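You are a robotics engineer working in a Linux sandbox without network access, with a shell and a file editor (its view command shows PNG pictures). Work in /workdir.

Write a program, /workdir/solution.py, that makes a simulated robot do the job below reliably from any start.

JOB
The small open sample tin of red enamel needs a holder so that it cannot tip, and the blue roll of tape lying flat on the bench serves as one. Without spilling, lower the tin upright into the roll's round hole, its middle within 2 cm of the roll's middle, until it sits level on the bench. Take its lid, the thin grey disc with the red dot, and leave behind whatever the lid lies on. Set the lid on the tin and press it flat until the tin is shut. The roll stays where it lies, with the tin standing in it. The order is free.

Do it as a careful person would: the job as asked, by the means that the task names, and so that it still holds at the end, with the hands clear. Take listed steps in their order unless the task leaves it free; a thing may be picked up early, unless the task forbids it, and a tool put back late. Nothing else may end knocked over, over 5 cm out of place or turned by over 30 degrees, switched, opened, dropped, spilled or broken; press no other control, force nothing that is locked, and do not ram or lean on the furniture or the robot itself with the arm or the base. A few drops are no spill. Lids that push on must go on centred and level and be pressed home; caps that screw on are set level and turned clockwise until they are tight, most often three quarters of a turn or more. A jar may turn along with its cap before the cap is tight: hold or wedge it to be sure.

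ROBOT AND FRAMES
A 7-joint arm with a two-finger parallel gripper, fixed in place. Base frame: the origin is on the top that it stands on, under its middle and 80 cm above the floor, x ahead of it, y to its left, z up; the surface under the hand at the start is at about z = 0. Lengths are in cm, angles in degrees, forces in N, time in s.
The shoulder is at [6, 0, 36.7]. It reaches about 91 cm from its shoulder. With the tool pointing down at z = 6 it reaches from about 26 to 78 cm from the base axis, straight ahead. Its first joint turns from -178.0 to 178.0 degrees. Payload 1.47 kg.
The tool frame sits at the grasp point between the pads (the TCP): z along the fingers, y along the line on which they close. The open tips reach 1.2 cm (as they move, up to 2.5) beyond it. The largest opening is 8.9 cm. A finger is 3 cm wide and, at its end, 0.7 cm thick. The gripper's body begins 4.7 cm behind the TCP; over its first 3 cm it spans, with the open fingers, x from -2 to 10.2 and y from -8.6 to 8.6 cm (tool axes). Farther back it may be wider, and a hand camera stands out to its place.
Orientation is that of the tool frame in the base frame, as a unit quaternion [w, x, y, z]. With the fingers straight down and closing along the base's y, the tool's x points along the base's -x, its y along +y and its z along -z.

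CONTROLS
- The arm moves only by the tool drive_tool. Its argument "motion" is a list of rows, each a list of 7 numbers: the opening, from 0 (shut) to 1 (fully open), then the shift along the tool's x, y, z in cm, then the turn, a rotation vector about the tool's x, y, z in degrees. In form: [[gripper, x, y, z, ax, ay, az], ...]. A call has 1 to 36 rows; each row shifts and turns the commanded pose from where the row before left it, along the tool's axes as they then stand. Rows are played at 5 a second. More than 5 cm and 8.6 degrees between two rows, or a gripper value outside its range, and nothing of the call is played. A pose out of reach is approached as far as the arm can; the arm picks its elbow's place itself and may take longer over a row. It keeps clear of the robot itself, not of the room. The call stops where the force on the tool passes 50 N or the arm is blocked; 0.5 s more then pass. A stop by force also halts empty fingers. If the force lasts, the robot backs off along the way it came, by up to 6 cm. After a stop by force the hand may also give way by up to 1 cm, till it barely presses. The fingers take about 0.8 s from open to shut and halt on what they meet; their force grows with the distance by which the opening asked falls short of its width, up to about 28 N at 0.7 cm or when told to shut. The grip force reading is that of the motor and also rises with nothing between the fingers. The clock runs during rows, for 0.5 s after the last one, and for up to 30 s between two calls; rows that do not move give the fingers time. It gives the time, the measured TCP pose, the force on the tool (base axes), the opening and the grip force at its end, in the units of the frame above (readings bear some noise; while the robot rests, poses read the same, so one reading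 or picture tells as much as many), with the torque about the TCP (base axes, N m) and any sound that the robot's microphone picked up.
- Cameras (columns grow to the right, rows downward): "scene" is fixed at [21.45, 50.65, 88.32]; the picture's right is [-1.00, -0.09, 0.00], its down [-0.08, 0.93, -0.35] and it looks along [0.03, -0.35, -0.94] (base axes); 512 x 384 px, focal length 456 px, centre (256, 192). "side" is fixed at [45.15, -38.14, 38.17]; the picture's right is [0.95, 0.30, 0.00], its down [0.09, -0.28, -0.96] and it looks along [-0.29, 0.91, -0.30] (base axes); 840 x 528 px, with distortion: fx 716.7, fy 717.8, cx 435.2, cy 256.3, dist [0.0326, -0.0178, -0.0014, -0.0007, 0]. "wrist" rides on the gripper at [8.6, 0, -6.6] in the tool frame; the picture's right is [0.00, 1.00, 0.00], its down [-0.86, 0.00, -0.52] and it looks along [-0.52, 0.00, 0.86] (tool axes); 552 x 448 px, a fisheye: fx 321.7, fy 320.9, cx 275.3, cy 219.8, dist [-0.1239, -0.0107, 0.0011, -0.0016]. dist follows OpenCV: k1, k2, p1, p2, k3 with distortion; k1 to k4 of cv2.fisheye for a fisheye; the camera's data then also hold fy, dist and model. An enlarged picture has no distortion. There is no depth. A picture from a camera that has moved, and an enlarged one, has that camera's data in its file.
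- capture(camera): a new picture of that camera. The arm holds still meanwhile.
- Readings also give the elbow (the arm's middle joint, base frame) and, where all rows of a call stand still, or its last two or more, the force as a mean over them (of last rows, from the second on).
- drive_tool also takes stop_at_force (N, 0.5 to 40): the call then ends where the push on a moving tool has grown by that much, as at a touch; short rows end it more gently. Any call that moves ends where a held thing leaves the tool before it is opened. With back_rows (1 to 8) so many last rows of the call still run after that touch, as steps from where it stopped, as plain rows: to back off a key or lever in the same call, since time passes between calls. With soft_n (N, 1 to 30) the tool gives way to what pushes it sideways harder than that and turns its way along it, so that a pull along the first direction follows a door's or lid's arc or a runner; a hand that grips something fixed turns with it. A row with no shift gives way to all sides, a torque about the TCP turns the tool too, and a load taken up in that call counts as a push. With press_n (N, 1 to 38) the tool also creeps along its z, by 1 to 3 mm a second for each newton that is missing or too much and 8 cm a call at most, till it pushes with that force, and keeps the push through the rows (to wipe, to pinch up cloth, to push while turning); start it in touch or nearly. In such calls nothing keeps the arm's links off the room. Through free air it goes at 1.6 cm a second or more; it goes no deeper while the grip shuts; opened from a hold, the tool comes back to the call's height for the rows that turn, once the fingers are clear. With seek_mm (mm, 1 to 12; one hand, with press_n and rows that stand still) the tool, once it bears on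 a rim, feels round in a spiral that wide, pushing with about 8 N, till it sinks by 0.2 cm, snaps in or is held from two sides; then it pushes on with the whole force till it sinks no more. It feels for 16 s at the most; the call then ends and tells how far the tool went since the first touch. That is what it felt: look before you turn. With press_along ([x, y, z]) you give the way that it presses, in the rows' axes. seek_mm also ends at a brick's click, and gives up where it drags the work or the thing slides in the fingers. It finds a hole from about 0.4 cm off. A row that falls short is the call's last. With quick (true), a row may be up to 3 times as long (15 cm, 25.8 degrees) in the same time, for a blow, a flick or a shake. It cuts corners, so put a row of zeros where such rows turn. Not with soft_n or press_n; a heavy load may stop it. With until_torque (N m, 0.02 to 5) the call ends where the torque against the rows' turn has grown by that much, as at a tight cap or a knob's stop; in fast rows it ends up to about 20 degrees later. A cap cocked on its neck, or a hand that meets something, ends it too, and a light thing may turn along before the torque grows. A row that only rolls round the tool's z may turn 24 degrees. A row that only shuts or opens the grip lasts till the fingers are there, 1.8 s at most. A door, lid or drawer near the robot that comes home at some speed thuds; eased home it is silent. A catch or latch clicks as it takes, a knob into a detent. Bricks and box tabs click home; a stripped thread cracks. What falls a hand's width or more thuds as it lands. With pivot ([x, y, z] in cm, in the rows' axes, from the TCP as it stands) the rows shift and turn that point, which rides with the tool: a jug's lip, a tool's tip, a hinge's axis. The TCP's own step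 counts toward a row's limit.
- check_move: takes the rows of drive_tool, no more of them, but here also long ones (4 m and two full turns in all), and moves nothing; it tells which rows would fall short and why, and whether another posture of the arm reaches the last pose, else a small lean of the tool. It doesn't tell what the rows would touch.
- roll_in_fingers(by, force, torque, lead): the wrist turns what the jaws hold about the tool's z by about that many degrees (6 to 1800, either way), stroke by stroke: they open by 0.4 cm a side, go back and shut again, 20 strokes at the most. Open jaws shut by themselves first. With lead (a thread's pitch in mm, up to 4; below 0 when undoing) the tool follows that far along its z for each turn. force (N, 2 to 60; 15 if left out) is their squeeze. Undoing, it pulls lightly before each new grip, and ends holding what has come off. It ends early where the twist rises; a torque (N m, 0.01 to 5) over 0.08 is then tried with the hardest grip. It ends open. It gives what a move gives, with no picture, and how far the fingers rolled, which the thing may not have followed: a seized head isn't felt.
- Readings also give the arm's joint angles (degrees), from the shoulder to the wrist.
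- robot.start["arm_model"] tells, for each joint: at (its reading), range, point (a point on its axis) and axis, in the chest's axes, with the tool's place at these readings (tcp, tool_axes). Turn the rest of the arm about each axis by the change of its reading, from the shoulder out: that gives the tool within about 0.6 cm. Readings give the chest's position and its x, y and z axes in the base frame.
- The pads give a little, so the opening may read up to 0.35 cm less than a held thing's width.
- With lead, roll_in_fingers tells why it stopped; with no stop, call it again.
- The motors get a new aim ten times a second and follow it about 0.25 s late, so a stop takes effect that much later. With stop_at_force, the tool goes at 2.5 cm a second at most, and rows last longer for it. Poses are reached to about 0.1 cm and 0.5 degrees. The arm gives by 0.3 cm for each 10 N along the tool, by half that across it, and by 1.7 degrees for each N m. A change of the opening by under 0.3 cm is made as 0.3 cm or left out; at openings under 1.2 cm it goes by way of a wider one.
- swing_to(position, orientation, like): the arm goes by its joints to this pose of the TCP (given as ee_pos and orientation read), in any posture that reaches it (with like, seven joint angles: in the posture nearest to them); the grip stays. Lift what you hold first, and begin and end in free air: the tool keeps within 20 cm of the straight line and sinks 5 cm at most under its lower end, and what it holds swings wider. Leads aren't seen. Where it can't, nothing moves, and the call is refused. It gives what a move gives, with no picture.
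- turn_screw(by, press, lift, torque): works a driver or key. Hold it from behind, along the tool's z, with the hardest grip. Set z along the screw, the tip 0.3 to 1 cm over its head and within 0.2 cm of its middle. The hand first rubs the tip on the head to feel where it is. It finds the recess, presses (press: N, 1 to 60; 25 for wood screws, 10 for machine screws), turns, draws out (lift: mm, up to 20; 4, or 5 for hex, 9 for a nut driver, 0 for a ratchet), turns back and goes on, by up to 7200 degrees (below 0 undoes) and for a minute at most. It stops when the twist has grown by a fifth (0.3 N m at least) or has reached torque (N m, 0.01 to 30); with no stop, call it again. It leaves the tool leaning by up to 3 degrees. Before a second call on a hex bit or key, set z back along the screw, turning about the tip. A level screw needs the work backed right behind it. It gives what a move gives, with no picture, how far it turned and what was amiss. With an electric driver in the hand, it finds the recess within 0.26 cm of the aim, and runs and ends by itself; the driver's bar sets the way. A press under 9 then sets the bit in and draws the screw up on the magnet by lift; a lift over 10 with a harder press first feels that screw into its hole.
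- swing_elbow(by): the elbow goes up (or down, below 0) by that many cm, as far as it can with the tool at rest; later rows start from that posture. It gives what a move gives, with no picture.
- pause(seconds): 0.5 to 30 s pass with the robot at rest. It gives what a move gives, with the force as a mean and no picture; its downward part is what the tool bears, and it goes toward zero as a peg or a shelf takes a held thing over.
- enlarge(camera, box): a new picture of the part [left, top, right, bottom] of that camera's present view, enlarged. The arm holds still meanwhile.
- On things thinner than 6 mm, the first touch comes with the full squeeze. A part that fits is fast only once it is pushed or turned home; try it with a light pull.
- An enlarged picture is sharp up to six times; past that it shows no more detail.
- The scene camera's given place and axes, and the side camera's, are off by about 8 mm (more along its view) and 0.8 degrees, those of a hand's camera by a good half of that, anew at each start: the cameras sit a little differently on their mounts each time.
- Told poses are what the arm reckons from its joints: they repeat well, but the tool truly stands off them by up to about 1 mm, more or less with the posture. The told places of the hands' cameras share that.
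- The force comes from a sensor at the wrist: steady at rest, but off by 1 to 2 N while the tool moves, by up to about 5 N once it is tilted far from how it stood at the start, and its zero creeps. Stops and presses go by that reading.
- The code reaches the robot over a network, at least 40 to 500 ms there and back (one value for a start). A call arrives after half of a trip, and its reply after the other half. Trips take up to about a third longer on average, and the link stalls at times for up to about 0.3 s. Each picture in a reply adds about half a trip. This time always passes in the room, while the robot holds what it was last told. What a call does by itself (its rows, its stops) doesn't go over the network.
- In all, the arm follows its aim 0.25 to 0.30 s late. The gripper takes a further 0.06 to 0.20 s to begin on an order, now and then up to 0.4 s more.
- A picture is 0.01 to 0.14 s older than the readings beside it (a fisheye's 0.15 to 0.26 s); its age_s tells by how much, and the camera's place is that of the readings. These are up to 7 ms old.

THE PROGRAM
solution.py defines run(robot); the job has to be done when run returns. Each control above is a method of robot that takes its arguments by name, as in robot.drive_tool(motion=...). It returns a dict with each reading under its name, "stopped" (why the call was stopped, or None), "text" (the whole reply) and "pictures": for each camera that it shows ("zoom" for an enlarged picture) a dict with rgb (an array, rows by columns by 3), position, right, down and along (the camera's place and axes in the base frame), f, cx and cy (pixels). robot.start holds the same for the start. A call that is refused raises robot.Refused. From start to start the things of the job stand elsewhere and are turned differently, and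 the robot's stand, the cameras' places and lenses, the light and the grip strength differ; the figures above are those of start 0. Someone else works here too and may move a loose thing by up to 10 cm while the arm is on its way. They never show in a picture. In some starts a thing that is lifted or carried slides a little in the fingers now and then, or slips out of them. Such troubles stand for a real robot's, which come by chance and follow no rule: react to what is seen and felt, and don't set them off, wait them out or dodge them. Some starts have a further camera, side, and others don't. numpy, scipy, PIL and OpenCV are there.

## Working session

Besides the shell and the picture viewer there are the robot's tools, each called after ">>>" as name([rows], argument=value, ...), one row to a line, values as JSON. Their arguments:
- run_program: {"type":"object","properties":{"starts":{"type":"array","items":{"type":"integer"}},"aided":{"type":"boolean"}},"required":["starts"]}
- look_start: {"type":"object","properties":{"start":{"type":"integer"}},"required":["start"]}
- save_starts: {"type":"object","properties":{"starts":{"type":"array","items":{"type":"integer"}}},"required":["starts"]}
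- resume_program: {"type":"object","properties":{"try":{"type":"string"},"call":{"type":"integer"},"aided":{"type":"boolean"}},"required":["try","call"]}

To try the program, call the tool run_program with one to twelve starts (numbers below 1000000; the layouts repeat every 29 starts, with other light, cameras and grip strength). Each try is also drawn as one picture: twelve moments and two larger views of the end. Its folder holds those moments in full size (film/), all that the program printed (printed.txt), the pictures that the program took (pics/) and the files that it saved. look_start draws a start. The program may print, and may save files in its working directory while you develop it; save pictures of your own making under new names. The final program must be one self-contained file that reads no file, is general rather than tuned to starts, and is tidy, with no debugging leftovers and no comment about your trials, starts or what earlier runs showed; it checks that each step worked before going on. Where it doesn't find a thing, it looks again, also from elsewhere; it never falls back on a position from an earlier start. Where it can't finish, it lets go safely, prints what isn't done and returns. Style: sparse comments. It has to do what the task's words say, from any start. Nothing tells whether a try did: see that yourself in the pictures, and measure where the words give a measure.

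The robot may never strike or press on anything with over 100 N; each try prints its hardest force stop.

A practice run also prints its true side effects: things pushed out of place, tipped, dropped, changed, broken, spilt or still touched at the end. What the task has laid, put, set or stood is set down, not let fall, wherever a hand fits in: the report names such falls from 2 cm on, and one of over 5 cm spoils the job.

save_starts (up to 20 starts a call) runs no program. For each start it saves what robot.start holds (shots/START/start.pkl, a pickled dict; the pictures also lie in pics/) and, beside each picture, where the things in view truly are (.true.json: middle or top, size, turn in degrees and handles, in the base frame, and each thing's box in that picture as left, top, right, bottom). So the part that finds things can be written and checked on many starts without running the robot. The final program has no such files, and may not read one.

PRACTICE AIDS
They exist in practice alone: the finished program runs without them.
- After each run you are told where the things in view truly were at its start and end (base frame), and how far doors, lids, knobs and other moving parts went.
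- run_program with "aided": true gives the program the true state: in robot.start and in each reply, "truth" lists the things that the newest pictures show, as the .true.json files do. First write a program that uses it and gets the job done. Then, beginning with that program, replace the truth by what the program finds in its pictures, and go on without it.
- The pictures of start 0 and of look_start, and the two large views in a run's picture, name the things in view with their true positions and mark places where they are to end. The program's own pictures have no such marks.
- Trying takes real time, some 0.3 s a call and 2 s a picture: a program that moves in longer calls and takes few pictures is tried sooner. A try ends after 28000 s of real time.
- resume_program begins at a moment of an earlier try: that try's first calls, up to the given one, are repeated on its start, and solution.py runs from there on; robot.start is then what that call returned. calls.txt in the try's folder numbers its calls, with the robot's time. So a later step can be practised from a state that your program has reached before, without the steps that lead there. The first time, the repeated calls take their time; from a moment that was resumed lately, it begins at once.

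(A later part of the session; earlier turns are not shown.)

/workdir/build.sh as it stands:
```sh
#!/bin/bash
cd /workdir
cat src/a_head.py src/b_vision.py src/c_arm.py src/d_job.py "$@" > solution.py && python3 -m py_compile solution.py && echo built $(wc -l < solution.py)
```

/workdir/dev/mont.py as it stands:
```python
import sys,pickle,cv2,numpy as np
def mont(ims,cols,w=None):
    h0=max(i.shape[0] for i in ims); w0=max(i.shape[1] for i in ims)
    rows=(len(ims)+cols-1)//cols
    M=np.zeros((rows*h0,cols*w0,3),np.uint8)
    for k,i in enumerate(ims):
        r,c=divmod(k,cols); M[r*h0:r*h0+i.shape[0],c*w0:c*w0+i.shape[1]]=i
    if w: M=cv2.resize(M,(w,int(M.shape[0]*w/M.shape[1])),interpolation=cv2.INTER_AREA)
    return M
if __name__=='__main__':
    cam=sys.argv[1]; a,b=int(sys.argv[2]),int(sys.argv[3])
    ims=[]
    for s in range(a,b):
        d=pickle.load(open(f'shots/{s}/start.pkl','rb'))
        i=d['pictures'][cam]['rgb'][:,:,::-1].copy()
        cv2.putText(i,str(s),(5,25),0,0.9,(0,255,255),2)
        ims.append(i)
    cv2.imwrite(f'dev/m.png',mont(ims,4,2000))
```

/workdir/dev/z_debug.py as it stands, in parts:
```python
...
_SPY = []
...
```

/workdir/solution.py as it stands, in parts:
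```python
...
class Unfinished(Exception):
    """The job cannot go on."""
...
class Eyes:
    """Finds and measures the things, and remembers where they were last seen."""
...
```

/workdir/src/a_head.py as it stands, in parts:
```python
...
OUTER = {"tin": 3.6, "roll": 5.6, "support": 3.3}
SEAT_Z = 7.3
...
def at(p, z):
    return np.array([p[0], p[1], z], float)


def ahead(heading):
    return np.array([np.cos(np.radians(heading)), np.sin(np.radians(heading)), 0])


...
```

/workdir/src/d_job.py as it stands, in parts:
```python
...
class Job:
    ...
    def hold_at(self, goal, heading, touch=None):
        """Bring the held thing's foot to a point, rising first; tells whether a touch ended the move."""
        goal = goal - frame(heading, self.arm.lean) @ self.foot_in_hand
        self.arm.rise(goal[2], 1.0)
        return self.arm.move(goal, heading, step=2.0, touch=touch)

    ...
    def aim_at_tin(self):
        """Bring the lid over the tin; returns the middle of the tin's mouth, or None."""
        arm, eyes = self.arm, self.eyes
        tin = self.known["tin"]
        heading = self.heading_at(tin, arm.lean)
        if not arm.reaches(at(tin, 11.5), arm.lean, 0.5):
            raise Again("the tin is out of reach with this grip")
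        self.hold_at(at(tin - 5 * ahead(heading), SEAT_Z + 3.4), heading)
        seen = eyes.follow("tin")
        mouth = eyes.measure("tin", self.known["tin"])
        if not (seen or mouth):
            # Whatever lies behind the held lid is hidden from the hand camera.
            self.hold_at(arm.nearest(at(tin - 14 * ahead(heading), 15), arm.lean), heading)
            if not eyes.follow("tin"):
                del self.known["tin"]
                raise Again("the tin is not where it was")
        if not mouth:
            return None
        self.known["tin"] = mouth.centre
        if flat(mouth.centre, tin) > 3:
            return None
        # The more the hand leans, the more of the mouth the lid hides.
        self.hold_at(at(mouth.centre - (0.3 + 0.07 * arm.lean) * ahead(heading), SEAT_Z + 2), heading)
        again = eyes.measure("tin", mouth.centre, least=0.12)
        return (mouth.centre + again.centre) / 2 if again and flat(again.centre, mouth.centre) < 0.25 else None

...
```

View /workdir/runs/021_start210/film.png

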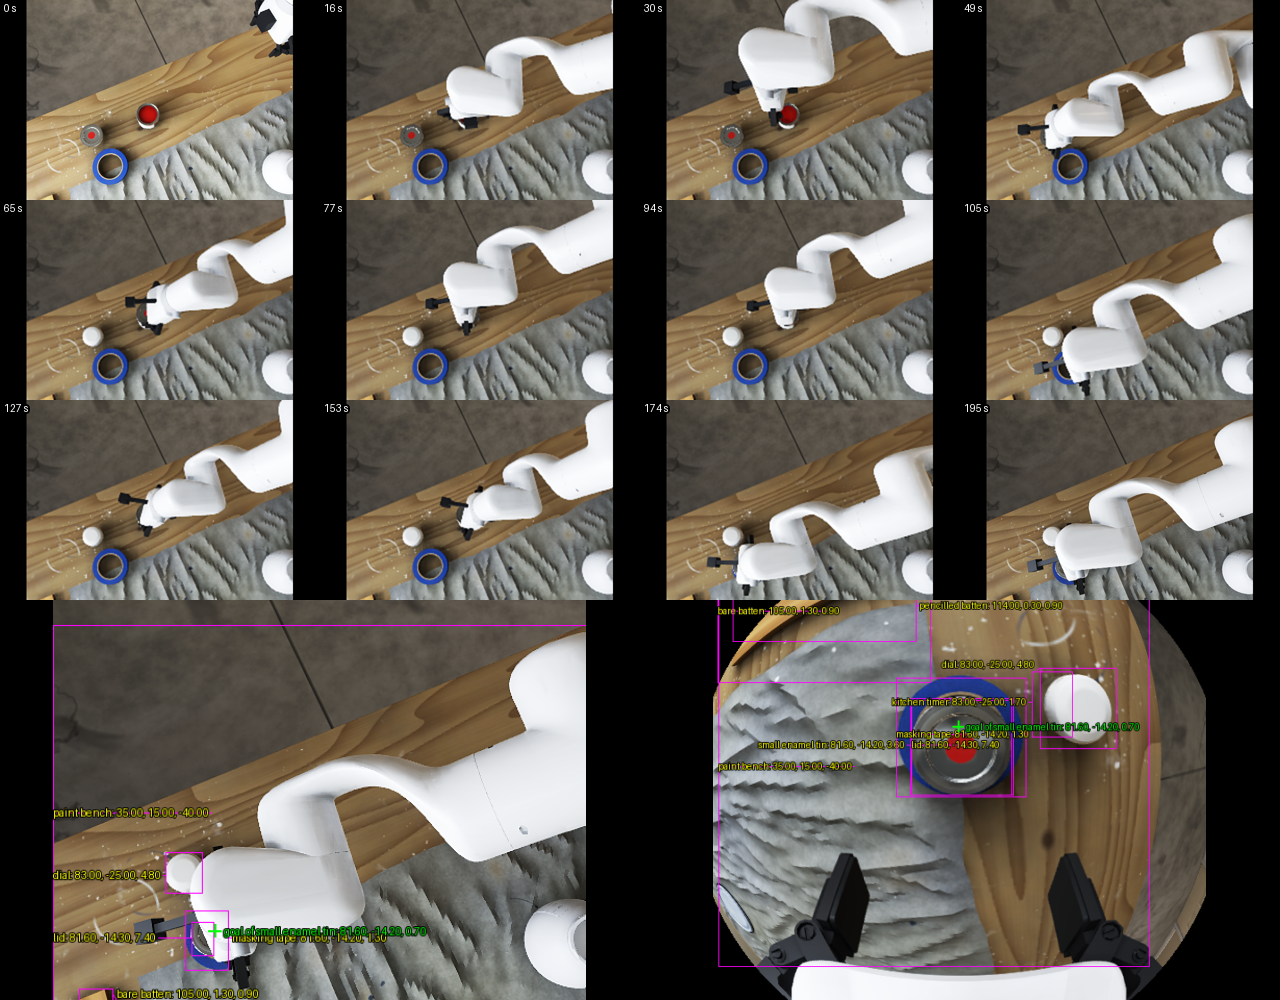

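>>> run_program(starts=[215,216,217,218,219,220,221,222,223,224,225,226])

```text
start 215: the program ran to its end; ended at 154 s after 94 calls; force stops 0; side effects: none; picture: runs/022_start215/film.png
truly, at the start (base frame, cm): small enamel tin middle [72.4, 14.3, 3.6], turned 136.0 degrees; paint bench middle [28.3, -14.1, -40.0], turned 135.0 degrees; spray cup middle [34.5, -12.3, 6.0], turned 135.0 degrees; water bottle cap middle [47.6, -22.2, 0.6], turned 135.0 degrees; masking tape middle [32.6, 24.1, 1.3], turned 135.0 degrees; paint can key middle [45.0, -35.7, 0.3], turned 174.0 degrees; dust sheet middle [19.4, -23.0, 0.0], its own corners [[91.6, -38.5, 0.0], [3.9, 49.1, 0.0], [-52.7, -7.4, 0.0], [35.0, -95.1, 0.0]], 100% lying open
truly, at the end (base frame, cm): small enamel tin middle [32.6, 24.0, 3.6], turned 136.0 degrees; paint bench middle [28.3, -14.1, -40.0], turned 135.0 degrees; lid middle [32.6, 24.0, 7.4], turned 75.0 degrees; masking tape middle [32.6, 24.1, 1.3], turned 135.0 degrees; dial middle [22.6, 48.1, 4.8], turned to 0.0 degrees (shut 0.0, open 355.0); kitchen timer middle [22.6, 48.1, 1.7], turned 135.0 degrees; spray cup middle [34.5, -12.3, 6.0], turned 135.0 degrees
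truly, parts that move: dial turns from 0 (shut) to 355 (open) degrees: 0 at the start, 0 to 0 on the way, 0 at the end
Done: the tin is shut and stands in the roll.

start 216: the program ran to its end; ended at 132 s after 91 calls; force stops 0; side effects: none; picture: runs/022_start216/film.png
truly, at the start (base frame, cm): small enamel tin middle [50.6, 27.4, 3.6], turned 60.0 degrees; paint bench middle [28.3, -14.1, -40.0], turned 135.0 degrees; spray cup middle [34.5, -12.3, 6.0], turned 135.0 degrees; water bottle cap middle [47.6, -22.2, 0.6], turned 135.0 degrees; masking tape middle [38.7, 22.1, 1.3], turned 135.0 degrees
truly, at the end (base frame, cm): small enamel tin middle [38.8, 21.9, 3.6], turned 62.0 degrees; paint bench middle [28.3, -14.1, -40.0], turned 135.0 degrees; lid middle [38.8, 21.9, 7.3], turned 92.0 degrees; masking tape middle [38.7, 22.1, 1.3], turned 135.0 degrees; dial middle [22.6, 48.1, 4.8], turned to 0.0 degrees (shut 0.0, open 355.0); spray cup middle [34.5, -12.3, 6.0], turned 135.0 degrees; kitchen timer middle [22.6, 48.1, 1.7], turned 135.0 degrees
truly, parts that move: dial turns from 0 (shut) to 355 (open) degrees: 0 at the start, 0 to 0 on the way, 0 at the end
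Done: the tin is shut and stands in the roll.

start 217: the program ran to its end; ended at 210 s after 146 calls; force stops 0; side effects: none; picture: runs/022_start217/film.png
truly, at the start (base frame, cm): small enamel tin middle [56.1, 24.7, 3.6], turned 75.0 degrees; paint bench middle [31.8, -17.7, -40.0], turned 135.0 degrees; masking tape middle [30.3, 23.0, 1.3], turned 135.0 degrees; lid middle [26.2, 44.5, 6.4], turned 135.0 degrees; dial middle [26.2, 44.5, 4.8], turned to 0.0 degrees (shut 0.0, open 355.0); kitchen timer middle [26.2, 44.5, 1.7], turned 135.0 degrees; spray cup middle [38.0, -15.9, 6.0], turned 135.0 degrees
truly, at the end (base frame, cm): small enamel tin middle [30.4, 23.0, 3.6], turned 77.0 degrees; paint bench middle [31.8, -17.7, -40.0], turned 135.0 degrees; lid middle [30.4, 23.0, 7.4], turned 107.0 degrees; masking tape middle [30.3, 23.0, 1.3], turned 135.0 degrees; dial middle [26.2, 44.5, 4.8], turned to 0.0 degrees (shut 0.0, open 355.0); kitchen timer middle [26.2, 44.5, 1.7], turned 135.0 degrees; spray cup middle [38.0, -15.9, 6.0], turned 135.0 degrees
truly, parts that move: dial turns from 0 (shut) to 355 (open) degrees: 0 at the start, 0 to 0 on the way, 0 at the end
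Beginning the step again: the tin has slid to the fingertips.
Beginning the step again: the tin has slid to the fingertips.
Done: the tin is shut and stands in the roll.

start 218: the program ran to its end; ended at 200 s after 124 calls; force stops 0; side effects: none; picture: runs/022_start218/film.png
truly, at the start (base frame, cm): small enamel tin middle [63.4, 19.9, 3.6], turned 41.0 degrees; paint bench middle [28.3, -14.1, -40.0], turned 135.0 degrees; masking tape middle [39.1, 24.3, 1.3], turned 135.0 degrees; lid middle [22.6, 48.1, 6.4], turned 135.0 degrees; dial middle [22.6, 48.1, 4.8], turned to 0.0 degrees (shut 0.0, open 355.0); kitchen timer middle [22.6, 48.1, 1.7], turned 135.0 degrees
truly, at the end (base frame, cm): small enamel tin middle [39.1, 24.2, 3.6], turned 48.0 degrees; paint bench middle [28.3, -14.1, -40.0], turned 135.0 degrees; lid middle [39.1, 24.2, 7.3], turned 83.0 degrees; masking tape middle [39.1, 24.3, 1.3], turned 135.0 degrees; dial middle [22.6, 48.1, 4.8], turned to 0.0 degrees (shut 0.0, open 355.0); kitchen timer middle [22.6, 48.1, 1.7], turned 135.0 degrees; spray cup middle [34.5, -12.3, 6.0], turned 135.0 degrees
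truly, parts that move: dial turns from 0 (shut) to 355 (open) degrees: 0 at the start, 0 to 0 on the way, 0 at the end
Beginning the step again: the tin has slid to the fingertips.
Done: the tin is shut and stands in the roll.

start 219: the program ran to its end; ended at 1150 s after 740 calls; force stops 0; side effects: none; picture: runs/022_start219/film.png
truly, at the start (base frame, cm): small enamel tin middle [36.6, -32.9, 3.6], turned 142.0 degrees; paint bench middle [35.0, 15.0, -40.0], turned 0.0 degrees
truly, at the end (base frame, cm): small enamel tin middle [36.6, -32.9, 3.6], turned 142.0 degrees; paint bench middle [35.0, 15.0, -40.0], turned 0.0 degrees; lid middle [30.0, -18.5, 0.2], turned 88.0 degrees; spray cup middle [31.9, 9.3, 6.0], turned 0.0 degrees; masking tape middle [73.9, -14.5, 1.3], turned 0.0 degrees; water bottle cap middle [15.6, 7.0, 0.6], turned 0.0 degrees
truly, parts that move: dial turns from 0 (shut) to 355 (open) degrees: 0 at the start, 0 to 0 on the way, 0 at the end
Beginning the step again: the lid slipped out of the fingers.
Beginning the step again: the lid slipped out of the fingers.
Beginning the step again: the lid could not be measured.
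Beginning the step again: the lid could not be measured.
Beginning the step again: the lid could not be measured.
Beginning the step again: the lid could not be measured.
Beginning the step again: the lid could not be measured.
Giving up: the lid could not be measured.
Not done: the lid was not heard to snap shut.
Not done: the tin was not seen standing in the roll.

start 220: the program ran to its end; ended at 142 s after 95 calls; force stops 0; side effects: none; picture: runs/022_start220/film.png
truly, at the start (base frame, cm): small enamel tin middle [67.6, 18.8, 3.6], turned -153.0 degrees; paint bench middle [31.8, -17.7, -40.0], turned 135.0 degrees; lid middle [26.2, 44.5, 6.4], turned 135.0 degrees; dial middle [26.2, 44.5, 4.8], turned to 0.0 degrees (shut 0.0, open 355.0); kitchen timer middle [26.2, 44.5, 1.7], turned 135.0 degrees; bare batten middle [-7.2, 42.3, 0.9], turned -137.0 degrees
truly, at the end (base frame, cm): small enamel tin middle [43.0, 19.9, 3.6], turned -148.0 degrees; paint bench middle [31.8, -17.7, -40.0], turned 135.0 degrees; lid middle [43.0, 19.9, 7.3], turned 96.0 degrees; masking tape middle [43.0, 19.9, 1.3], turned 135.0 degrees; dial middle [26.2, 44.5, 4.8], turned to 0.0 degrees (shut 0.0, open 355.0); kitchen timer middle [26.2, 44.5, 1.7], turned 135.0 degrees; spray cup middle [38.0, -15.9, 6.0], turned 135.0 degrees
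truly, parts that move: dial turns from 0 (shut) to 355 (open) degrees: 0 at the start, 0 to 0 on the way, 0 at the end
Done: the tin is shut and stands in the roll.

start 221: the program ran to its end; ended at 145 s after 91 calls; force stops 0; side effects: none; picture: runs/022_start221/film.png
truly, at the start (base frame, cm): small enamel tin middle [43.8, 21.0, 3.6], turned 141.0 degrees; paint bench middle [28.3, -14.1, -40.0], turned 135.0 degrees; masking tape middle [27.9, 39.3, 1.3], turned 135.0 degrees; lid middle [22.6, 48.1, 6.4], turned 135.0 degrees; dial middle [22.6, 48.1, 4.8], turned to 0.0 degrees (shut 0.0, open 355.0); kitchen timer middle [22.6, 48.1, 1.7], turned 135.0 degrees
truly, at the end (base frame, cm): small enamel tin middle [27.8, 39.2, 3.6], turned 173.0 degrees; paint bench middle [28.3, -14.1, -40.0], turned 135.0 degrees; lid middle [27.8, 39.2, 7.3], turned 127.0 degrees; masking tape middle [27.9, 39.3, 1.3], turned 135.0 degrees; dial middle [22.6, 48.1, 4.8], turned to 0.0 degrees (shut 0.0, open 355.0); kitchen timer middle [22.6, 48.1, 1.7], turned 135.0 degrees; bare batten middle [-12.3, 44.3, 0.9], turned -137.0 degrees
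truly, parts that move: dial turns from 0 (shut) to 355 (open) degrees: 0 at the start, 0 to 0 on the way, 0 at the end
Done: the tin is shut and stands in the roll.

start 222: the program ran to its end; ended at 141 s after 91 calls; force stops 0; side effects: none; picture: runs/022_start222/film.png
truly, at the start (base frame, cm): small enamel tin middle [52.4, 1.2, 3.6], turned 61.0 degrees; paint bench middle [28.3, -28.3, -40.0], turned 135.0 degrees; masking tape middle [30.7, 12.9, 1.3], turned 135.0 degrees; lid middle [22.6, 33.9, 6.4], turned 135.0 degrees; dial middle [22.6, 33.9, 4.8], turned to 0.0 degrees (shut 0.0, open 355.0)
truly, at the end (base frame, cm): small enamel tin middle [30.6, 12.8, 3.6], turned 59.0 degrees; paint bench middle [28.3, -28.3, -40.0], turned 135.0 degrees; lid middle [30.6, 12.8, 7.4], turned 78.0 degrees; masking tape middle [30.7, 12.9, 1.3], turned 135.0 degrees; dial middle [22.6, 33.9, 4.8], turned to 0.0 degrees (shut 0.0, open 355.0); kitchen timer middle [22.6, 33.9, 1.7], turned 135.0 degrees; spray cup middle [34.5, -26.5, 6.0], turned 135.0 degrees
truly, parts that move: dial turns from 0 (shut) to 355 (open) degrees: 0 at the start, 0 to 0 on the way, 0 at the end
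Done: the tin is shut and stands in the roll.

start 223: the program ran to its end; ended at 133 s after 95 calls; force stops 0; side effects: none; picture: runs/022_start223/film.png
truly, at the start (base frame, cm): small enamel tin middle [49.2, 1.2, 3.6], turned 160.0 degrees; paint bench middle [28.3, -21.2, -40.0], turned 135.0 degrees; spray cup middle [34.5, -19.4, 6.0], turned 135.0 degrees; water bottle cap middle [47.6, -29.3, 0.6], turned 135.0 degrees; masking tape middle [48.0, 18.7, 1.3], turned 135.0 degrees
truly, at the end (base frame, cm): small enamel tin middle [47.9, 18.8, 3.6], turned 158.0 degrees; paint bench middle [28.3, -21.2, -40.0], turned 135.0 degrees; lid middle [47.9, 18.8, 7.3], turned 66.0 degrees; masking tape middle [48.0, 18.7, 1.3], turned 135.0 degrees; dial middle [22.6, 41.0, 4.8], turned to 0.0 degrees (shut 0.0, open 355.0); kitchen timer middle [22.6, 41.0, 1.7], turned 135.0 degrees; spray cup middle [34.5, -19.4, 6.0], turned 135.0 degrees
truly, parts that move: dial turns from 0 (shut) to 355 (open) degrees: 0 at the start, 0 to 0 on the way, 0 at the end
Done: the tin is shut and stands in the roll.

start 224: the program ran to its end; ended at 191 s after 115 calls; force stops 0; side effects: none; picture: runs/022_start224/film.png
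truly, at the start (base frame, cm): small enamel tin middle [29.3, 28.5, 3.6], turned 90.0 degrees; paint bench middle [28.3, -14.1, -40.0], turned 135.0 degrees; bare batten middle [-10.7, 45.8, 0.9], turned -137.0 degrees; pencilled batten middle [-16.4, 52.9, 0.9], turned -133.0 degrees; lid middle [22.6, 48.1, 6.4], turned 135.0 degrees; dial middle [22.6, 48.1, 4.8], turned to 0.0 degrees (shut 0.0, open 355.0); kitchen timer middle [22.6, 48.1, 1.7], turned 135.0 degrees; paint brush middle [-23.5, 58.5, 0.8], turned -132.0 degrees
truly, at the end (base frame, cm): small enamel tin middle [38.3, 43.4, 3.6], turned 93.0 degrees; paint bench middle [28.3, -14.1, -40.0], turned 135.0 degrees; lid middle [38.3, 43.4, 7.3], turned 110.0 degrees; masking tape middle [38.3, 43.4, 1.3], turned 135.0 degrees; dial middle [22.6, 48.1, 4.8], turned to 0.0 degrees (shut 0.0, open 355.0); kitchen timer middle [22.6, 48.1, 1.7], turned 135.0 degrees
truly, parts that move: dial turns from 0 (shut) to 355 (open) degrees: 0 at the start, 0 to 0 on the way, 0 at the end
Beginning the step again: the tin slipped out of the fingers.
Done: the tin is shut and stands in the roll.

start 225: the program ran to its end; ended at 160 s after 94 calls; force stops 0; side effects: none; picture: runs/022_start225/film.png
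truly, at the start (base frame, cm): small enamel tin middle [59.4, -28.1, 3.6], turned -20.0 degrees; paint bench middle [35.0, 15.0, -40.0], turned 0.0 degrees; spray cup middle [31.9, 9.3, 6.0], turned 0.0 degrees
truly, at the end (base frame, cm): small enamel tin middle [72.1, -15.7, 3.6], turned -16.0 degrees; paint bench middle [35.0, 15.0, -40.0], turned 0.0 degrees; lid middle [72.1, -15.7, 7.4], turned -12.0 degrees; masking tape middle [72.2, -15.8, 1.3], turned 0.0 degrees; dial middle [83.0, -25.0, 4.8], turned to 0.0 degrees (shut 0.0, open 355.0); kitchen timer middle [83.0, -25.0, 1.7], turned 0.0 degrees
truly, parts that move: dial turns from 0 (shut) to 355 (open) degrees: 0 at the start, 0 to 0 on the way, 0 at the end
Done: the tin is shut and stands in the roll.

start 226: the program ran to its end; ended at 141 s after 95 calls; force stops 0; side effects: none; picture: runs/022_start226/film.png
truly, at the start (base frame, cm): small enamel tin middle [63.7, 15.3, 3.6], turned -146.0 degrees; paint bench middle [28.3, -14.1, -40.0], turned 135.0 degrees; lid middle [22.6, 48.1, 6.4], turned 135.0 degrees; dial middle [22.6, 48.1, 4.8], turned to 0.0 degrees (shut 0.0, open 355.0); kitchen timer middle [22.6, 48.1, 1.7], turned 135.0 degrees
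truly, at the end (base frame, cm): small enamel tin middle [54.8, 24.1, 3.6], turned -145.0 degrees; paint bench middle [28.3, -14.1, -40.0], turned 135.0 degrees; lid middle [54.8, 24.1, 7.3], turned 73.0 degrees; masking tape middle [54.8, 24.1, 1.3], turned 135.0 degrees; dial middle [22.6, 48.1, 4.8], turned to 0.0 degrees (shut 0.0, open 355.0); spray cup middle [34.5, -12.3, 6.0], turned 135.0 degrees; kitchen timer middle [22.6, 48.1, 1.7], turned 135.0 degrees
truly, parts that move: dial turns from 0 (shut) to 355 (open) degrees: 0 at the start, 0 to 0 on the way, 0 at the end
Done: the tin is shut and stands in the roll.
```

View /workdir/runs/022_start219/film.png

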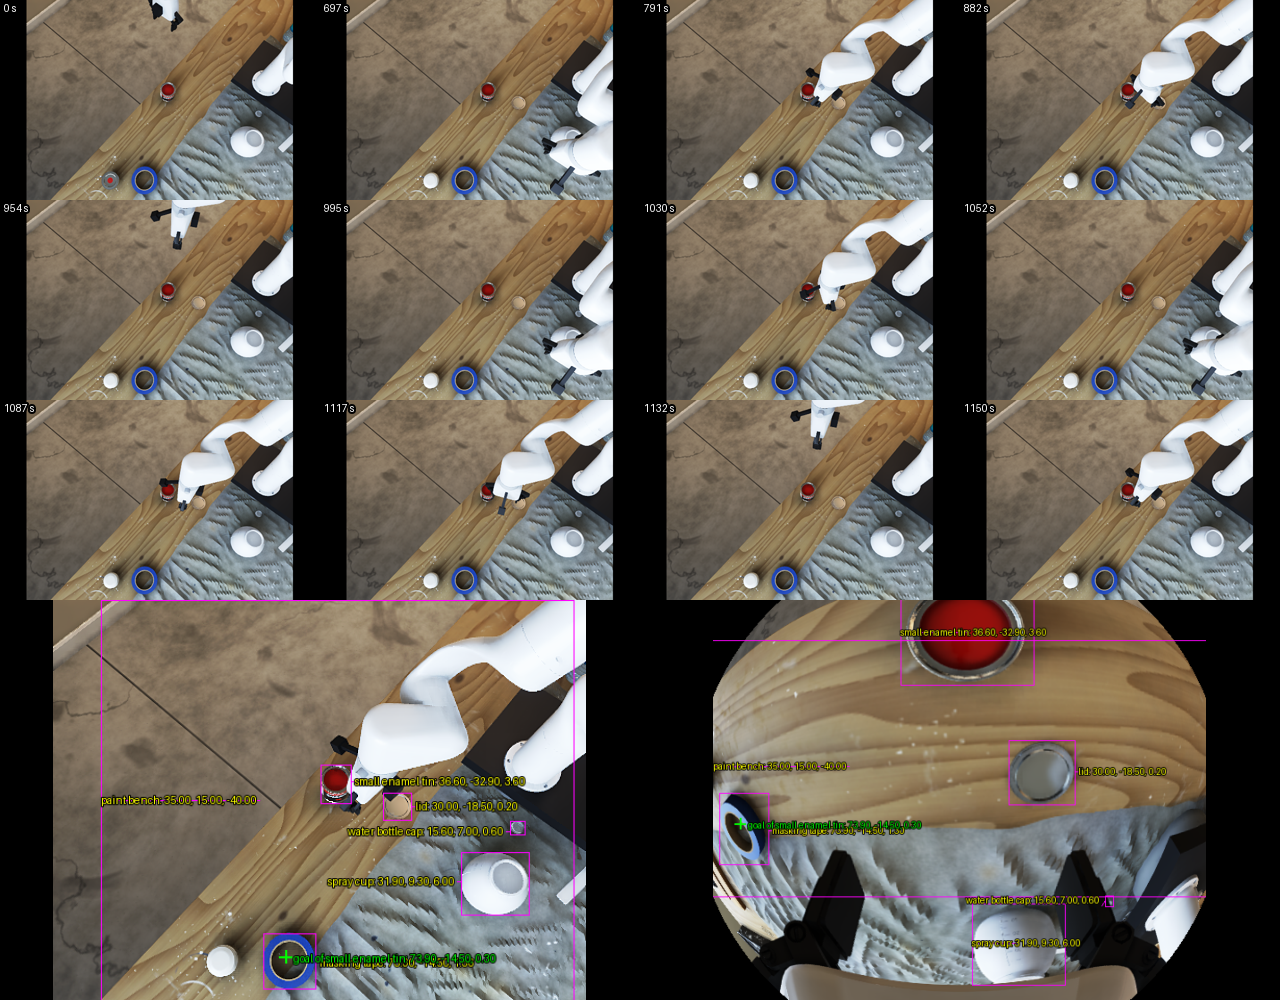

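```bash
cd /workdir; ls runs/022_start219 runs/022_start219/pics | head -60; sed -n 15,85p runs/022_start219/calls.txt | cut -c1-220; cat dev/picof.py dev/mp.py
```

```text
runs/022_start219:
calls.txt
film
film.png
pics
printed.txt
solution.py

runs/022_start219/pics:
000_scene.json
000_scene.png
000_side.json
000_side.png
000_wrist.json
000_wrist.png
006_wrist.json
006_wrist.png
007_zoom.json
007_zoom.png
010_zoom.json
010_zoom.png
012_zoom.json
012_zoom.png
015_zoom.json
015_zoom.png
017_zoom.json
017_zoom.png
021_wrist.json
021_wrist.png
022_zoom.json
022_zoom.png
024_zoom.json
024_zoom.png
035_zoom.json
035_zoom.png
047_wrist.json
047_wrist.png
048_zoom.json
048_zoom.png
051_zoom.json
051_zoom.png
064_zoom.json
064_zoom.png
076_wrist.json
076_wrist.png
077_scene.json
077_scene.png
078_scene.json
078_scene.png
079_wrist.json
079_wrist.png
084_scene.json
084_scene.png
085_wrist.json
085_wrist.png
089_scene.json
089_scene.png
090_wrist.json
090_wrist.png
094_scene.json
15 32.6 s drive_tool
16 33.9 s drive_tool
17 34.1 s capture
18 34.5 s enlarge
19 37.0 s drive_tool
20 37.3 s enlarge
21 38.8 s drive_tool
22 40.4 s drive_tool
23 41.7 s drive_tool
24 43.1 s drive_tool
25 45.0 s drive_tool
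26 46.4 s drive_tool
27 47.6 s drive_tool
28 49.3 s drive_tool
29 49.5 s enlarge
30 52.0 s drive_tool
31 54.6 s drive_tool
32 58.3 s drive_tool
33 60.0 s drive_tool
34 61.4 s drive_tool
35 62.7 s drive_tool
36 64.3 s drive_tool
37 67.1 s drive_tool
38 67.3 s capture
39 67.7 s enlarge
40 70.3 s drive_tool
41 70.5 s enlarge
42 72.2 s drive_tool
43 76.0 s drive_tool
44 77.4 s drive_tool
45 78.8 s drive_tool
46 82.7 s drive_tool
47 84.0 s drive_tool
48 85.2 s drive_tool
49 86.4 s drive_tool
50 88.4 s drive_tool
51 88.6 s enlarge
52 90.3 s drive_tool
53 94.1 s drive_tool
54 98.1 s drive_tool
55 99.6 s drive_tool
56 101.0 s drive_tool
57 102.3 s drive_tool
58 103.9 s drive_tool
59 105.5 s drive_tool
60 105.7 s capture
61 106.1 s capture
62 106.6 s capture
63 107.4 s capture
64 109.0 s drive_tool
65 111.5 s drive_tool
66 114.5 s drive_tool
67 114.7 s capture
68 115.6 s capture
69 117.3 s drive_tool
70 120.8 s drive_tool
71 121.0 s capture
72 121.9 s capture
73 123.5 s drive_tool
74 128.1 s drive_tool
75 128.3 s capture
76 129.2 s capture
77 133.0 s drive_tool
78 134.4 s drive_tool
79 134.6 s capture
80 135.1 s capture
81 135.5 s capture
82 136.3 s capture
83 137.9 s drive_tool
84 140.5 s drive_tool
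85 143.0 s drive_tool
import sys,glob,pickle,json,os,numpy as np
def pics(run):
    """call number -> picture path (without extension)"""
    log=pickle.load(open(run+'/log.pkl','rb'))
    files=sorted(glob.glob(run+'/pics/*.json'),key=lambda f:int(os.path.basename(f).split('_')[0]))
    files=[f for f in files if not f.endswith('true.json') and not os.path.basename(f).startswith('000')]
    calls=[(n,name) for n,name,kw,r in log if name in('capture','enlarge')]
    return {n:f[:-5] for (n,name),f in zip(calls,files)}
if __name__=='__main__':
    P=pics(sys.argv[1]); print(' '.join(P[int(n)]+'.png' for n in sys.argv[2:]))
import sys,cv2,os
sys.path.insert(0,'/workdir/dev')
from mont import mont
cols=int(sys.argv[1]); ims=[]
for f in sys.argv[2:]:
    i=cv2.imread(f); cv2.putText(i,os.path.basename(f)[:-4],(5,18),0,0.55,(0,255,255),1); ims.append(i)
M=mont(ims,cols)
if M.shape[1]>2000: M=cv2.resize(M,(2000,int(M.shape[0]*2000/M.shape[1])),interpolation=cv2.INTER_AREA)
cv2.imwrite('/workdir/dev/m.png',M)
```

```bash
cd /workdir; cp solution.py old/solution_v7_clean.py; cat > dev/inj_short.py <<'E'


_place0 = Eyes.place
def _place(self, kind):
    if kind == "lid" and kind not in self.known and _SPY[0].n > 40:
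        raise Unfinished("lid lost (dev stop)")
    return _place0(self, kind)
Eyes.place = _place
E
./build.sh dev/z_debug.py dev/inj_short.py; for r in 003 004 005 006 007 008 009 010 011 012 013 014 015 016 017; do python3 dev/summ.py $r | sed -E 's/.*(start[0-9]+).*\| hand/\1/' | tr '\n' ';'; echo; done | cut -c1-1200; grep -l "lid slipped" runs/*/printed.txt | xargs grep -L INJECT
```

```text
built 1022



start0 ;start7 ;
start1 ;start2 ;start3 ;start4 ;start5 ;start6 ;start7 ;start8 ;start9 ;start10 ;start11 ;start12 ;
start13 ;start14 ;start15 ;start16 ;start17 ;start18 ;start19 ;start20 ;start21 ;start22 ;start23 ;start24 ;
start25 ;start26 ;start27 ;start28 ;start29 ;start30 ;start31 ;start32 ;start33 ;start34 ;start35 ;start36 ;

start6 1.4 1.4 1.4 -1.9 -2.0 -1.9 -1.9 -1.9;start18 1.3 1.3 1.4 -2.0 -2.0 -1.9 -2.0 -1.9;start20 1.4 1.1 1.1 -1.9 -2.0 -1.9 -1.9 -2.0;start25 1.4 1.4 1.4 -2.0 -2.0 -2.0 -2.0 -2.0;start29 1.4 1.5 1.5 -2.0 0.8 -1.9 1.6 -1.9 -1.9 -1.9 -1.9 -1.9;start31 1.4 1.4 1.5 -2.0 -2.0 -2.0 -1.9 -1.9;start35 1.4 1.5 1.5 -2.0 -0.3 -1.9 1.6 -2.0 0.2 -2.0 -2.0 -1.3 -1.3 -1.3;start36 1.4 1.4 1.4 -1.9 -1.9 -1.9 -1.9 -1.9;
start59 1.3 1.3 1.3 -1.9 -1.9 -1.9 -2.0 -1.9;start60 1.3 1.3 1.3 -1.9 -2.0 -2.0 -2.0 -2.0;start61 1.4 1.5 1.4 -1.9 -1.9 -1.9 -1.9 -1.9;start62 1.4 1.4 1.4 -1.9 -1.9 -1.9 -2.0 -1.9;start63 1.4 1.4 1.4 -2.0 -2.0 -2.0 -2.0 -2.0;start65 1.4 1.4 1.4 -1.9 -1.9 -1.9 -1.9 -1.9;start67 1.4 1.4 1.4 -2.0 -2.0 -1.9 -2.0 -2.0;start74 1.5 1.5 1.5 -1.9 -1.9 -1.9 -1.9 -1.9;start77 1.5 1.4 1.4 -1.9 -1.9 -1.9 -1.9 -1.9 -1.9 -1.4;start80 1.3 1.3 1.3 -2.0 -2.0 -2.0 -2.0 -2.0;start82 1.3 1.2 1.2 -2.0 0.3 0.2 0.3 0.3 0.3 0.3 0.3;start85 1.4 1.4 1.4 -1.9 -2.0 -1.9 -1.9 -1.8 -1.6 -1.6;
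start87 1.4 1.4 1.4 -2.0 -2.0 -2.0 -1.9 -1.9 -1.9 -1.9 -1.9;start88 1.4 1.4 1.4 -1.9 -2.0 -2.0 -1.9 -1.9 -1.9 -1.7 -1.7;start89 1.4 1.6 1.6 1.6 -2.0 -1.5 -1.5;start90 ;start91 1.3 1.3 1.3 -2.0 -2.0 -2.0 -1.8 -1.9 -1.9 -1.9 -1.9;start92 1.4 1.3 1.3 -2.0 -2.0 -1.9 -1.9 -1.9 -1.5 -1.5;start93 1.3 1.4 1.3 -1.9 -1.9 -1.9 -1.9 -1.9 -1.9 -1.9;start94 1.3 1.2 1.2 -1.9 1.0 -1.8 -1.9 -1.9 -1.8 -1.8 -1.7 -1.7;start95 1.4 1.4 1.4 -2.0 -2.0 -2.0 -2.1 -2.0 -2.0 -2.0;start96 1.3 1.4 1.3 -1.9 -2.0 -1.9;start97 1.3 1.3 1.2 -2.0 -2.0 -2.0;start98 1.4 1.5 1.4 -1.9 -1.9 -1.0;
start88 1.3 1.3 1.3 -2.0 -1.9 1.7 1.7 -1.9 -1.9 -1.9 -1.8;start89 1.4 1.4 1.4 -1.9 -2.0 -1.9 -0.7 -0.7 -0.7;start90 1.4 1.3 1.4 -1.9 -1.9 -2.0 -0.9 -0.8 -0.8;start91 1.3 1.3 1.4 -1.9 -1.9 -1.9;start94 1.3 1.3 1.3 -1.9 -1.9 1.6 1.6 -1.8 -1.4 -1.4 0.5 0.5;start96 1.4 1.3 1.4 -1.9 -1.9 -1.9 -0.8 -0.8 -0.8;start97 1.3 1.3 1.3 -1.9 -1.9 -1.9 -0.7 -0.7 -0.7;start98 1.4 1.4 1.4 -2.0 -2.0 1.6 1.6 -2.0 1.6 1.5 -2.0 -2.0 -2.0 -0.9 -0.8 -0.9;
start91 1.3 1.3 1.4 -1.9 -2.0 -2.0 -0.8 -0.8 -0.9;start120 1.4 1.4 1.4 -2.0 1.6 1.6 -2.0 -2.0 1.7 1.7 -2.0 -2.0 -1.9 -0.8 -0.8 -0.8;
start116 1.4 1.4 1.4 -1.8 -1.6 -1.6 -1.7 -1.3 -1.9 -1.0 -1.3 -1.6 -1.1 -1.4 -1.1 -1.3 -1.2 -1.7 -1.7 -1.7 -1.6 -1.5 -1.6 -1.6 -1.7 -1.7 -1.7 -1.7 -1.6 -1.7 -1.6;start117 1.4 1.3 1.3 -2.0 -2.0 -2.0 -2.0 -2.0 -2.0 -2.0;start118 1.4 1.4 1.4 -2.0 -2.0 -2.0 -2.0 -2.0 -1.9 -2.0;start119 1.4 1.3 1.4 -1.9 -1.9 -2.0 -1.9 -1.9 -1.9;start122 1.4 1.5 1.4 -1.9 -1.9 -1.9 -2.0 -1.9 -2.0 -2.0 -2.0;start123 1.4 1.4 1.4 -1.8 -1.8 -1.8 -1.8 -1.8 -1.8;start125 1.4 1.4 1.4 -1.9 -1.9 -1.9 -1.9 -1.9 -1.9 -1.8;start132 1.5 1.5 1.5 -1.9 -1.9 -1.8 -1.8 -1.8 -1.8 -1.8;start138 1.4 1.3 1.3 -1.9 -1.9 -2.0 -2.0 -2.0 -2.0;start140 1.4 1.4 1.4 -1.9 -2.0 1.6 1.6 -1.9 -1.9 1.7 1.7 -2.0 -2.0 -2.0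 -2.0 -2.0;
start89 1.3 1.4 1.3 -2.1 -1.9 -1.9 -1.9 -1.9 -1.9;start116 1.3 1.3 1.4 -1.8 -1.9 -1.9 -1.9 -1.9 -1.9 -2.0;start118 1.4 1.4 1.4 -1.9 -1.8 -2.0 -2.0 -2.0 -2.0 -2.0;start126 1.4 1.4 1.4 -2.0 -2.0 -1.9 -1.9 -2.0 -1.9 -1.9;start127 1.4 1.4 1.4 -2.0 -1.9 -1.9 -2.0 -2.0 -2.0 -1.9;start129 1.4 1.3 1.3 -1.9 2.0 -2.0 -1.9 -1.9 -0.7 -0.6 -0.6;
runs/022_start219/printed.txt
```

>>> run_program(starts=[219], aided=true)

```text
start 219: the program ran to its end; ended at 200 s after 115 calls; force stops 0; side effects: none; picture: runs/023_start219/film.png
truly, at the start (base frame, cm): small enamel tin middle [36.6, -32.9, 3.6], turned 142.0 degrees; paint bench middle [35.0, 15.0, -40.0], turned 0.0 degrees
truly, at the end (base frame, cm): small enamel tin middle [73.9, -14.4, 3.6], turned 152.0 degrees; paint bench middle [35.0, 15.0, -40.0], turned 0.0 degrees; lid middle [73.9, -14.5, 7.4], turned -23.0 degrees; masking tape middle [73.9, -14.5, 1.3], turned 0.0 degrees; dial middle [83.0, -25.0, 4.8], turned to -0.0 degrees (shut 0.0, open 355.0); kitchen timer middle [83.0, -25.0, 1.7], turned 0.0 degrees
truly, parts that move: dial turns from 0 (shut) to 355 (open) degrees: 0 at the start, 0 to 0 on the way, -0 at the end
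   # 79 move<hold_at<carry_tin<aim_at_roll<lower_tin 131.5 stopped in row 4: the held thing left the tool; the commanded pose is  {}
Beginning the step again: the tin slipped out of the fingers.
Done: the tin is shut and stands in the roll.
```

```bash
cd /workdir; md5sum solution.py old/solution_v7_clean.py; python3 - <<'E'
import json,numpy as np
for n in ('024_zoom','035_zoom','047_wrist','048_zoom','051_zoom','064_zoom','076_wrist'):
    j=json.load(open(f'runs/022_start219/pics/{n}.json'))
    print(n,np.round(j['position'],1),np.round(j['right'],2),np.round(j['along'],2))
E
python3 dev/mp.py 4 runs/022_start219/pics/{035_zoom,047_wrist,048_zoom,064_zoom,076_wrist,077_scene}.png; grep -nE "TRUE|stopped" runs/023_start219/trace.txt | cut -c1-150 | sed -n 1,60p
```

```text
2c38a480ff0deea78977d2506d557466  solution.py
33bd926c278e254ed660bce433551576  old/solution_v7_clean.py
024_zoom [ 86.7 -25.8  20.7] [-0.31 -0.95  0.  ] [-0. -0. -1.]
035_zoom [ 86.7 -26.   18.3] [-0.31 -0.95  0.  ] [-0. -0. -1.]
047_wrist [ 60.  -29.2  25. ] [-0.48 -0.88  0.  ] [-0.46  0.25 -0.85]
048_zoom [ 60.  -29.2  25. ] [-0.48 -0.88  0.  ] [-0.46  0.25 -0.85]
051_zoom [ 67.5 -30.5  17.2] [-0.45 -0.89  0.  ] [-0.46  0.23 -0.86]
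064_zoom [ 67.6 -30.5   8.6] [-0.44 -0.9   0.  ] [-0.47  0.23 -0.86]
076_wrist [ 36.3 -32.6  25.1] [-0.73 -0.68 -0.  ] [-0.35  0.38 -0.86]
2:      TRUE small enamel tin ([36.6, -32.9, 3.6], 0)
11:      TRUE masking tape ([73.9, -14.5, 1.3], 0)
22:      TRUE lid ([83.0, -25.0, 6.4], 0)
23:      TRUE kitchen timer ([83.0, -25.0, 1.7], 0)
40:      TRUE lid ([83.1, -24.9, 6.4], 0)
45:      TRUE lid ([83.0, -24.9, 7.1], 0)
47:      TRUE lid ([83.1, -24.9, 10.8], 0)
49:      TRUE lid ([33.2, -29.2, 10.8], 1)
55:      TRUE lid ([34.9, -31.1, 9.4], 1)
57:      TRUE lid ([34.9, -31.0, 9.4], 1)
64:      TRUE lid ([36.6, -32.9, 8.4], 1)
65:38 move<set_down<seat_lid 68.3 [36.51, -32.72, 9.41] F [-1.0, 0.3, 0.8] w 7.03 16.9 stopped in row 9: the force on the tool changed by  | [0.01, -0
66:      TRUE lid ([36.6, -32.9, 7.6], 1)
72:      TRUE lid ([36.6, -32.9, 7.5], 0)
81:48 move<touch_lid<press_lid 85.0 [36.69, -32.83, 10.04] F [-0.3, 0.3, 0.6] w 0.0 22.1 stopped in row 9: the force on the tool changed by  | [0.0, -
83:      TRUE lid ([36.6, -32.9, 7.4], 0)
85:      TRUE lid ([36.7, -33.0, 7.4], 0)
88:      TRUE lid ([36.6, -32.9, 7.3], 0)
90:      TRUE small enamel tin ([36.7, -32.9, 3.5], 0)
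91:      TRUE lid ([36.7, -32.9, 7.3], 0)
94:      TRUE small enamel tin ([36.7, -33.0, 3.5], 0)
95:      TRUE lid ([36.7, -33.0, 7.3], 0)
97:      TRUE small enamel tin ([36.6, -32.9, 3.6], 0)
98:      TRUE lid ([36.6, -32.9, 7.3], 0)
123:      TRUE small enamel tin ([36.7, -32.9, 3.6], 0)
124:      TRUE lid ([36.7, -32.9, 7.3], 0)
129:      TRUE small enamel tin ([36.6, -32.9, 7.1], 0)
130:      TRUE lid ([36.6, -32.9, 10.9], 0)
134:78 move<hold_at<carry_tin<aim_at_roll<lower_tin 129.3 [40.33, -31.02, 9.24] F [-0.1, -0.2, 0.8] w 7.28 0.1 stopped in row 3: the force on the tool
135:      TRUE small enamel tin ([40.5, -30.8, 3.6], 0)
136:      TRUE lid ([40.5, -30.8, 7.3], 0)
137:79 move<hold_at<carry_tin<aim_at_roll<lower_tin 131.5 [40.51, -31.12, 9.54] F [-2.1, 0.9, 2.9] w 6.19 2.2 stopped in row 4: the held thing left th
138:      TRUE small enamel tin ([40.6, -30.9, 3.6], 0)
139:      TRUE lid ([40.6, -30.9, 7.3], 0)
141:      TRUE small enamel tin ([40.6, -30.8, 3.6], 0)
142:      TRUE lid ([40.6, -30.8, 7.3], 0)
165:      TRUE small enamel tin ([40.7, -30.8, 3.6], 0)
166:      TRUE lid ([40.7, -30.8, 7.3], 0)
171:      TRUE small enamel tin ([40.6, -30.8, 7.1], 0)
172:      TRUE lid ([40.6, -30.8, 10.9], 0)
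177:      TRUE small enamel tin ([64.7, -19.0, 7.2], 0)
178:      TRUE lid ([64.7, -19.0, 11.0], 0)
180:      TRUE small enamel tin ([64.7, -18.9, 7.1], 0)
181:      TRUE lid ([64.7, -18.9, 10.9], 0)
185:      TRUE small enamel tin ([73.9, -14.5, 7.2], 0)
186:      TRUE lid ([73.9, -14.5, 11.0], 0)
188:      TRUE small enamel tin ([73.8, -14.5, 7.2], 0)
189:      TRUE lid ([73.8, -14.5, 11.0], 0)
196:      TRUE small enamel tin ([73.9, -14.4, 6.5], 0)
197:      TRUE lid ([73.9, -14.4, 10.3], 0)
198:106 move<set_down<lower_tin 186.5 [73.94, -14.37, 5.58] F [0.0, 0.2, -0.9] w 7.03 28.0 stopped in row 25: the force on the tool changed b  | [-0.0
199:      TRUE small enamel tin ([73.9, -14.4, 3.6], 0)
200:      TRUE lid ([73.9, -14.4, 7.4], 0)
206:      TRUE lid ([73.9, -14.5, 7.4], 0)
```

View /workdir/dev/m.png

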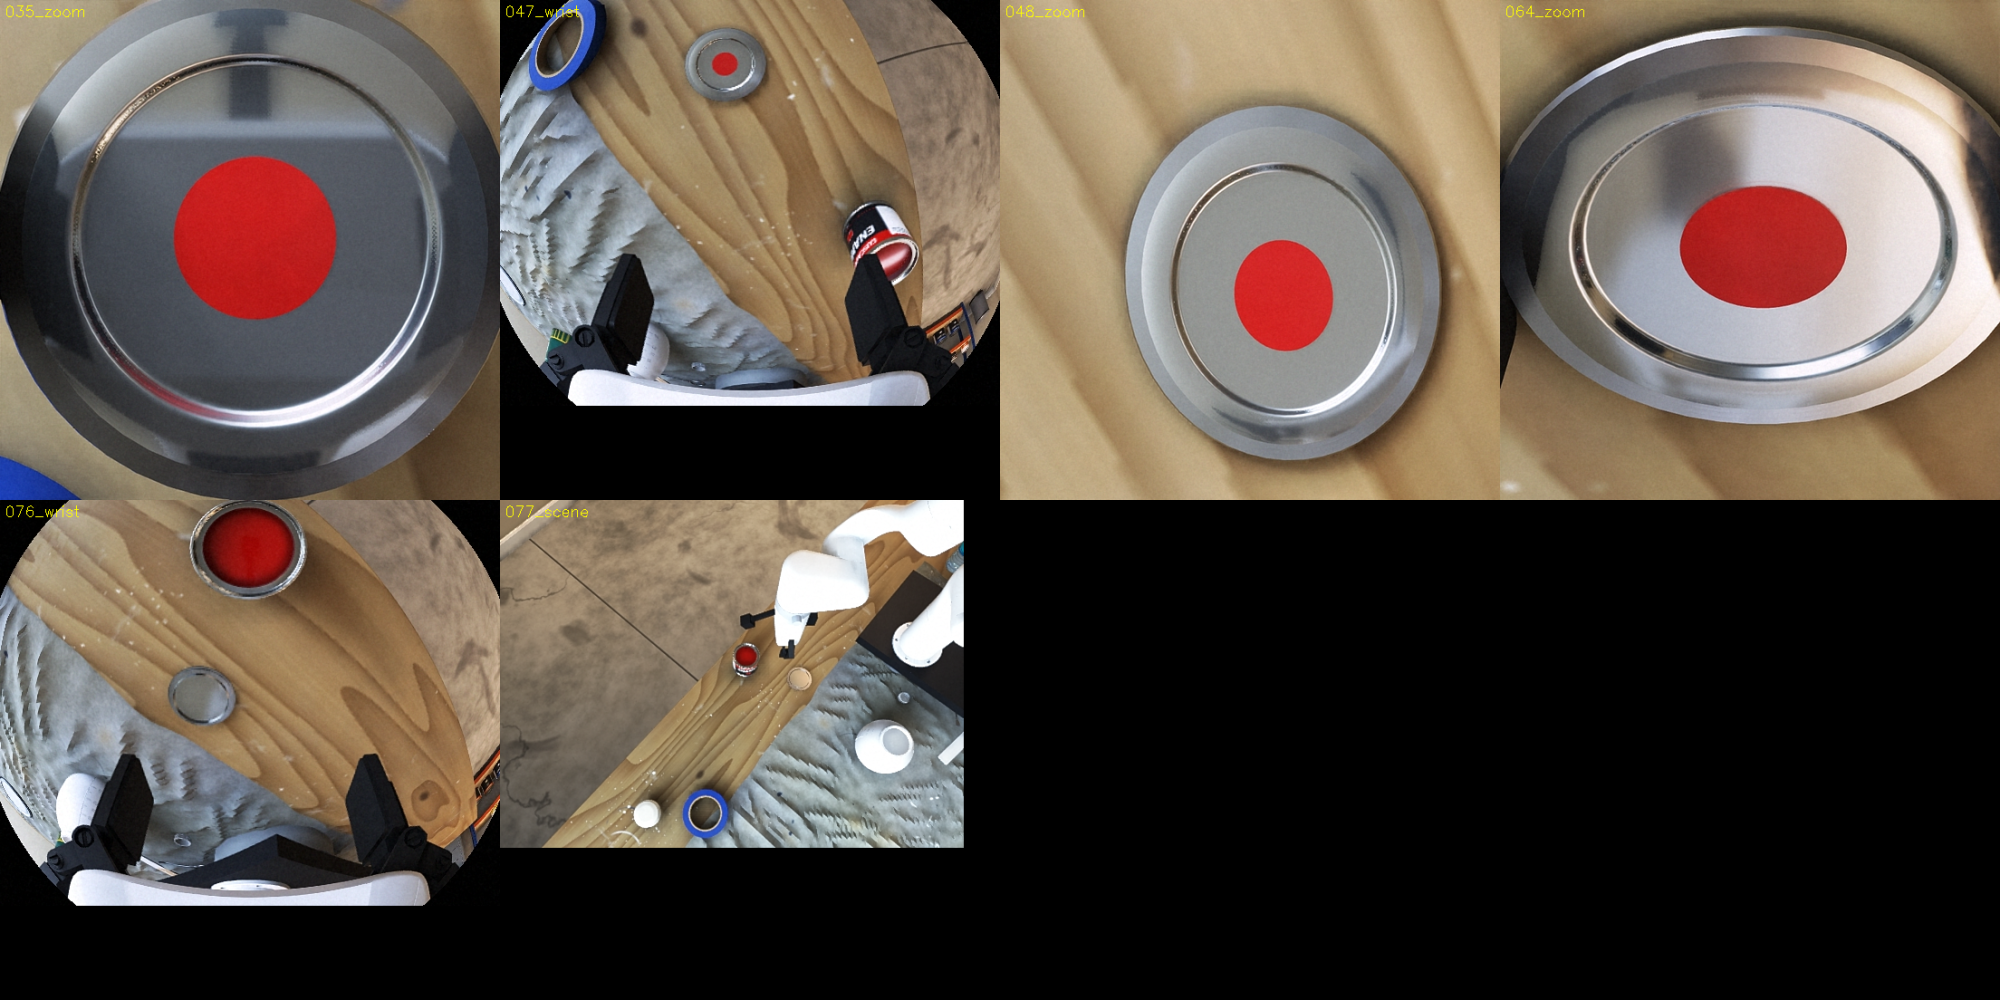

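```bash
cd /workdir; python3 - <<'E'
p='src/d_job.py'; s=open(p).read()
a='''        self.hold_at(at(tin - 5 * ahead(heading), SEAT_Z + 3.4), heading)
'''
b='''        # The first look is from beside the tin: a lid that fell on the rim would turn over.
        self.hold_at(at(tin - (2 * OUTER["tin"] + 0.5) * ahead(heading), SEAT_Z + 3.4), heading)
'''
assert s.count(a)==1
open(p,'w').write(s.replace(a,b))
E
./build.sh dev/z_debug.py dev/inj_short.py
```

```text
built 1023
```

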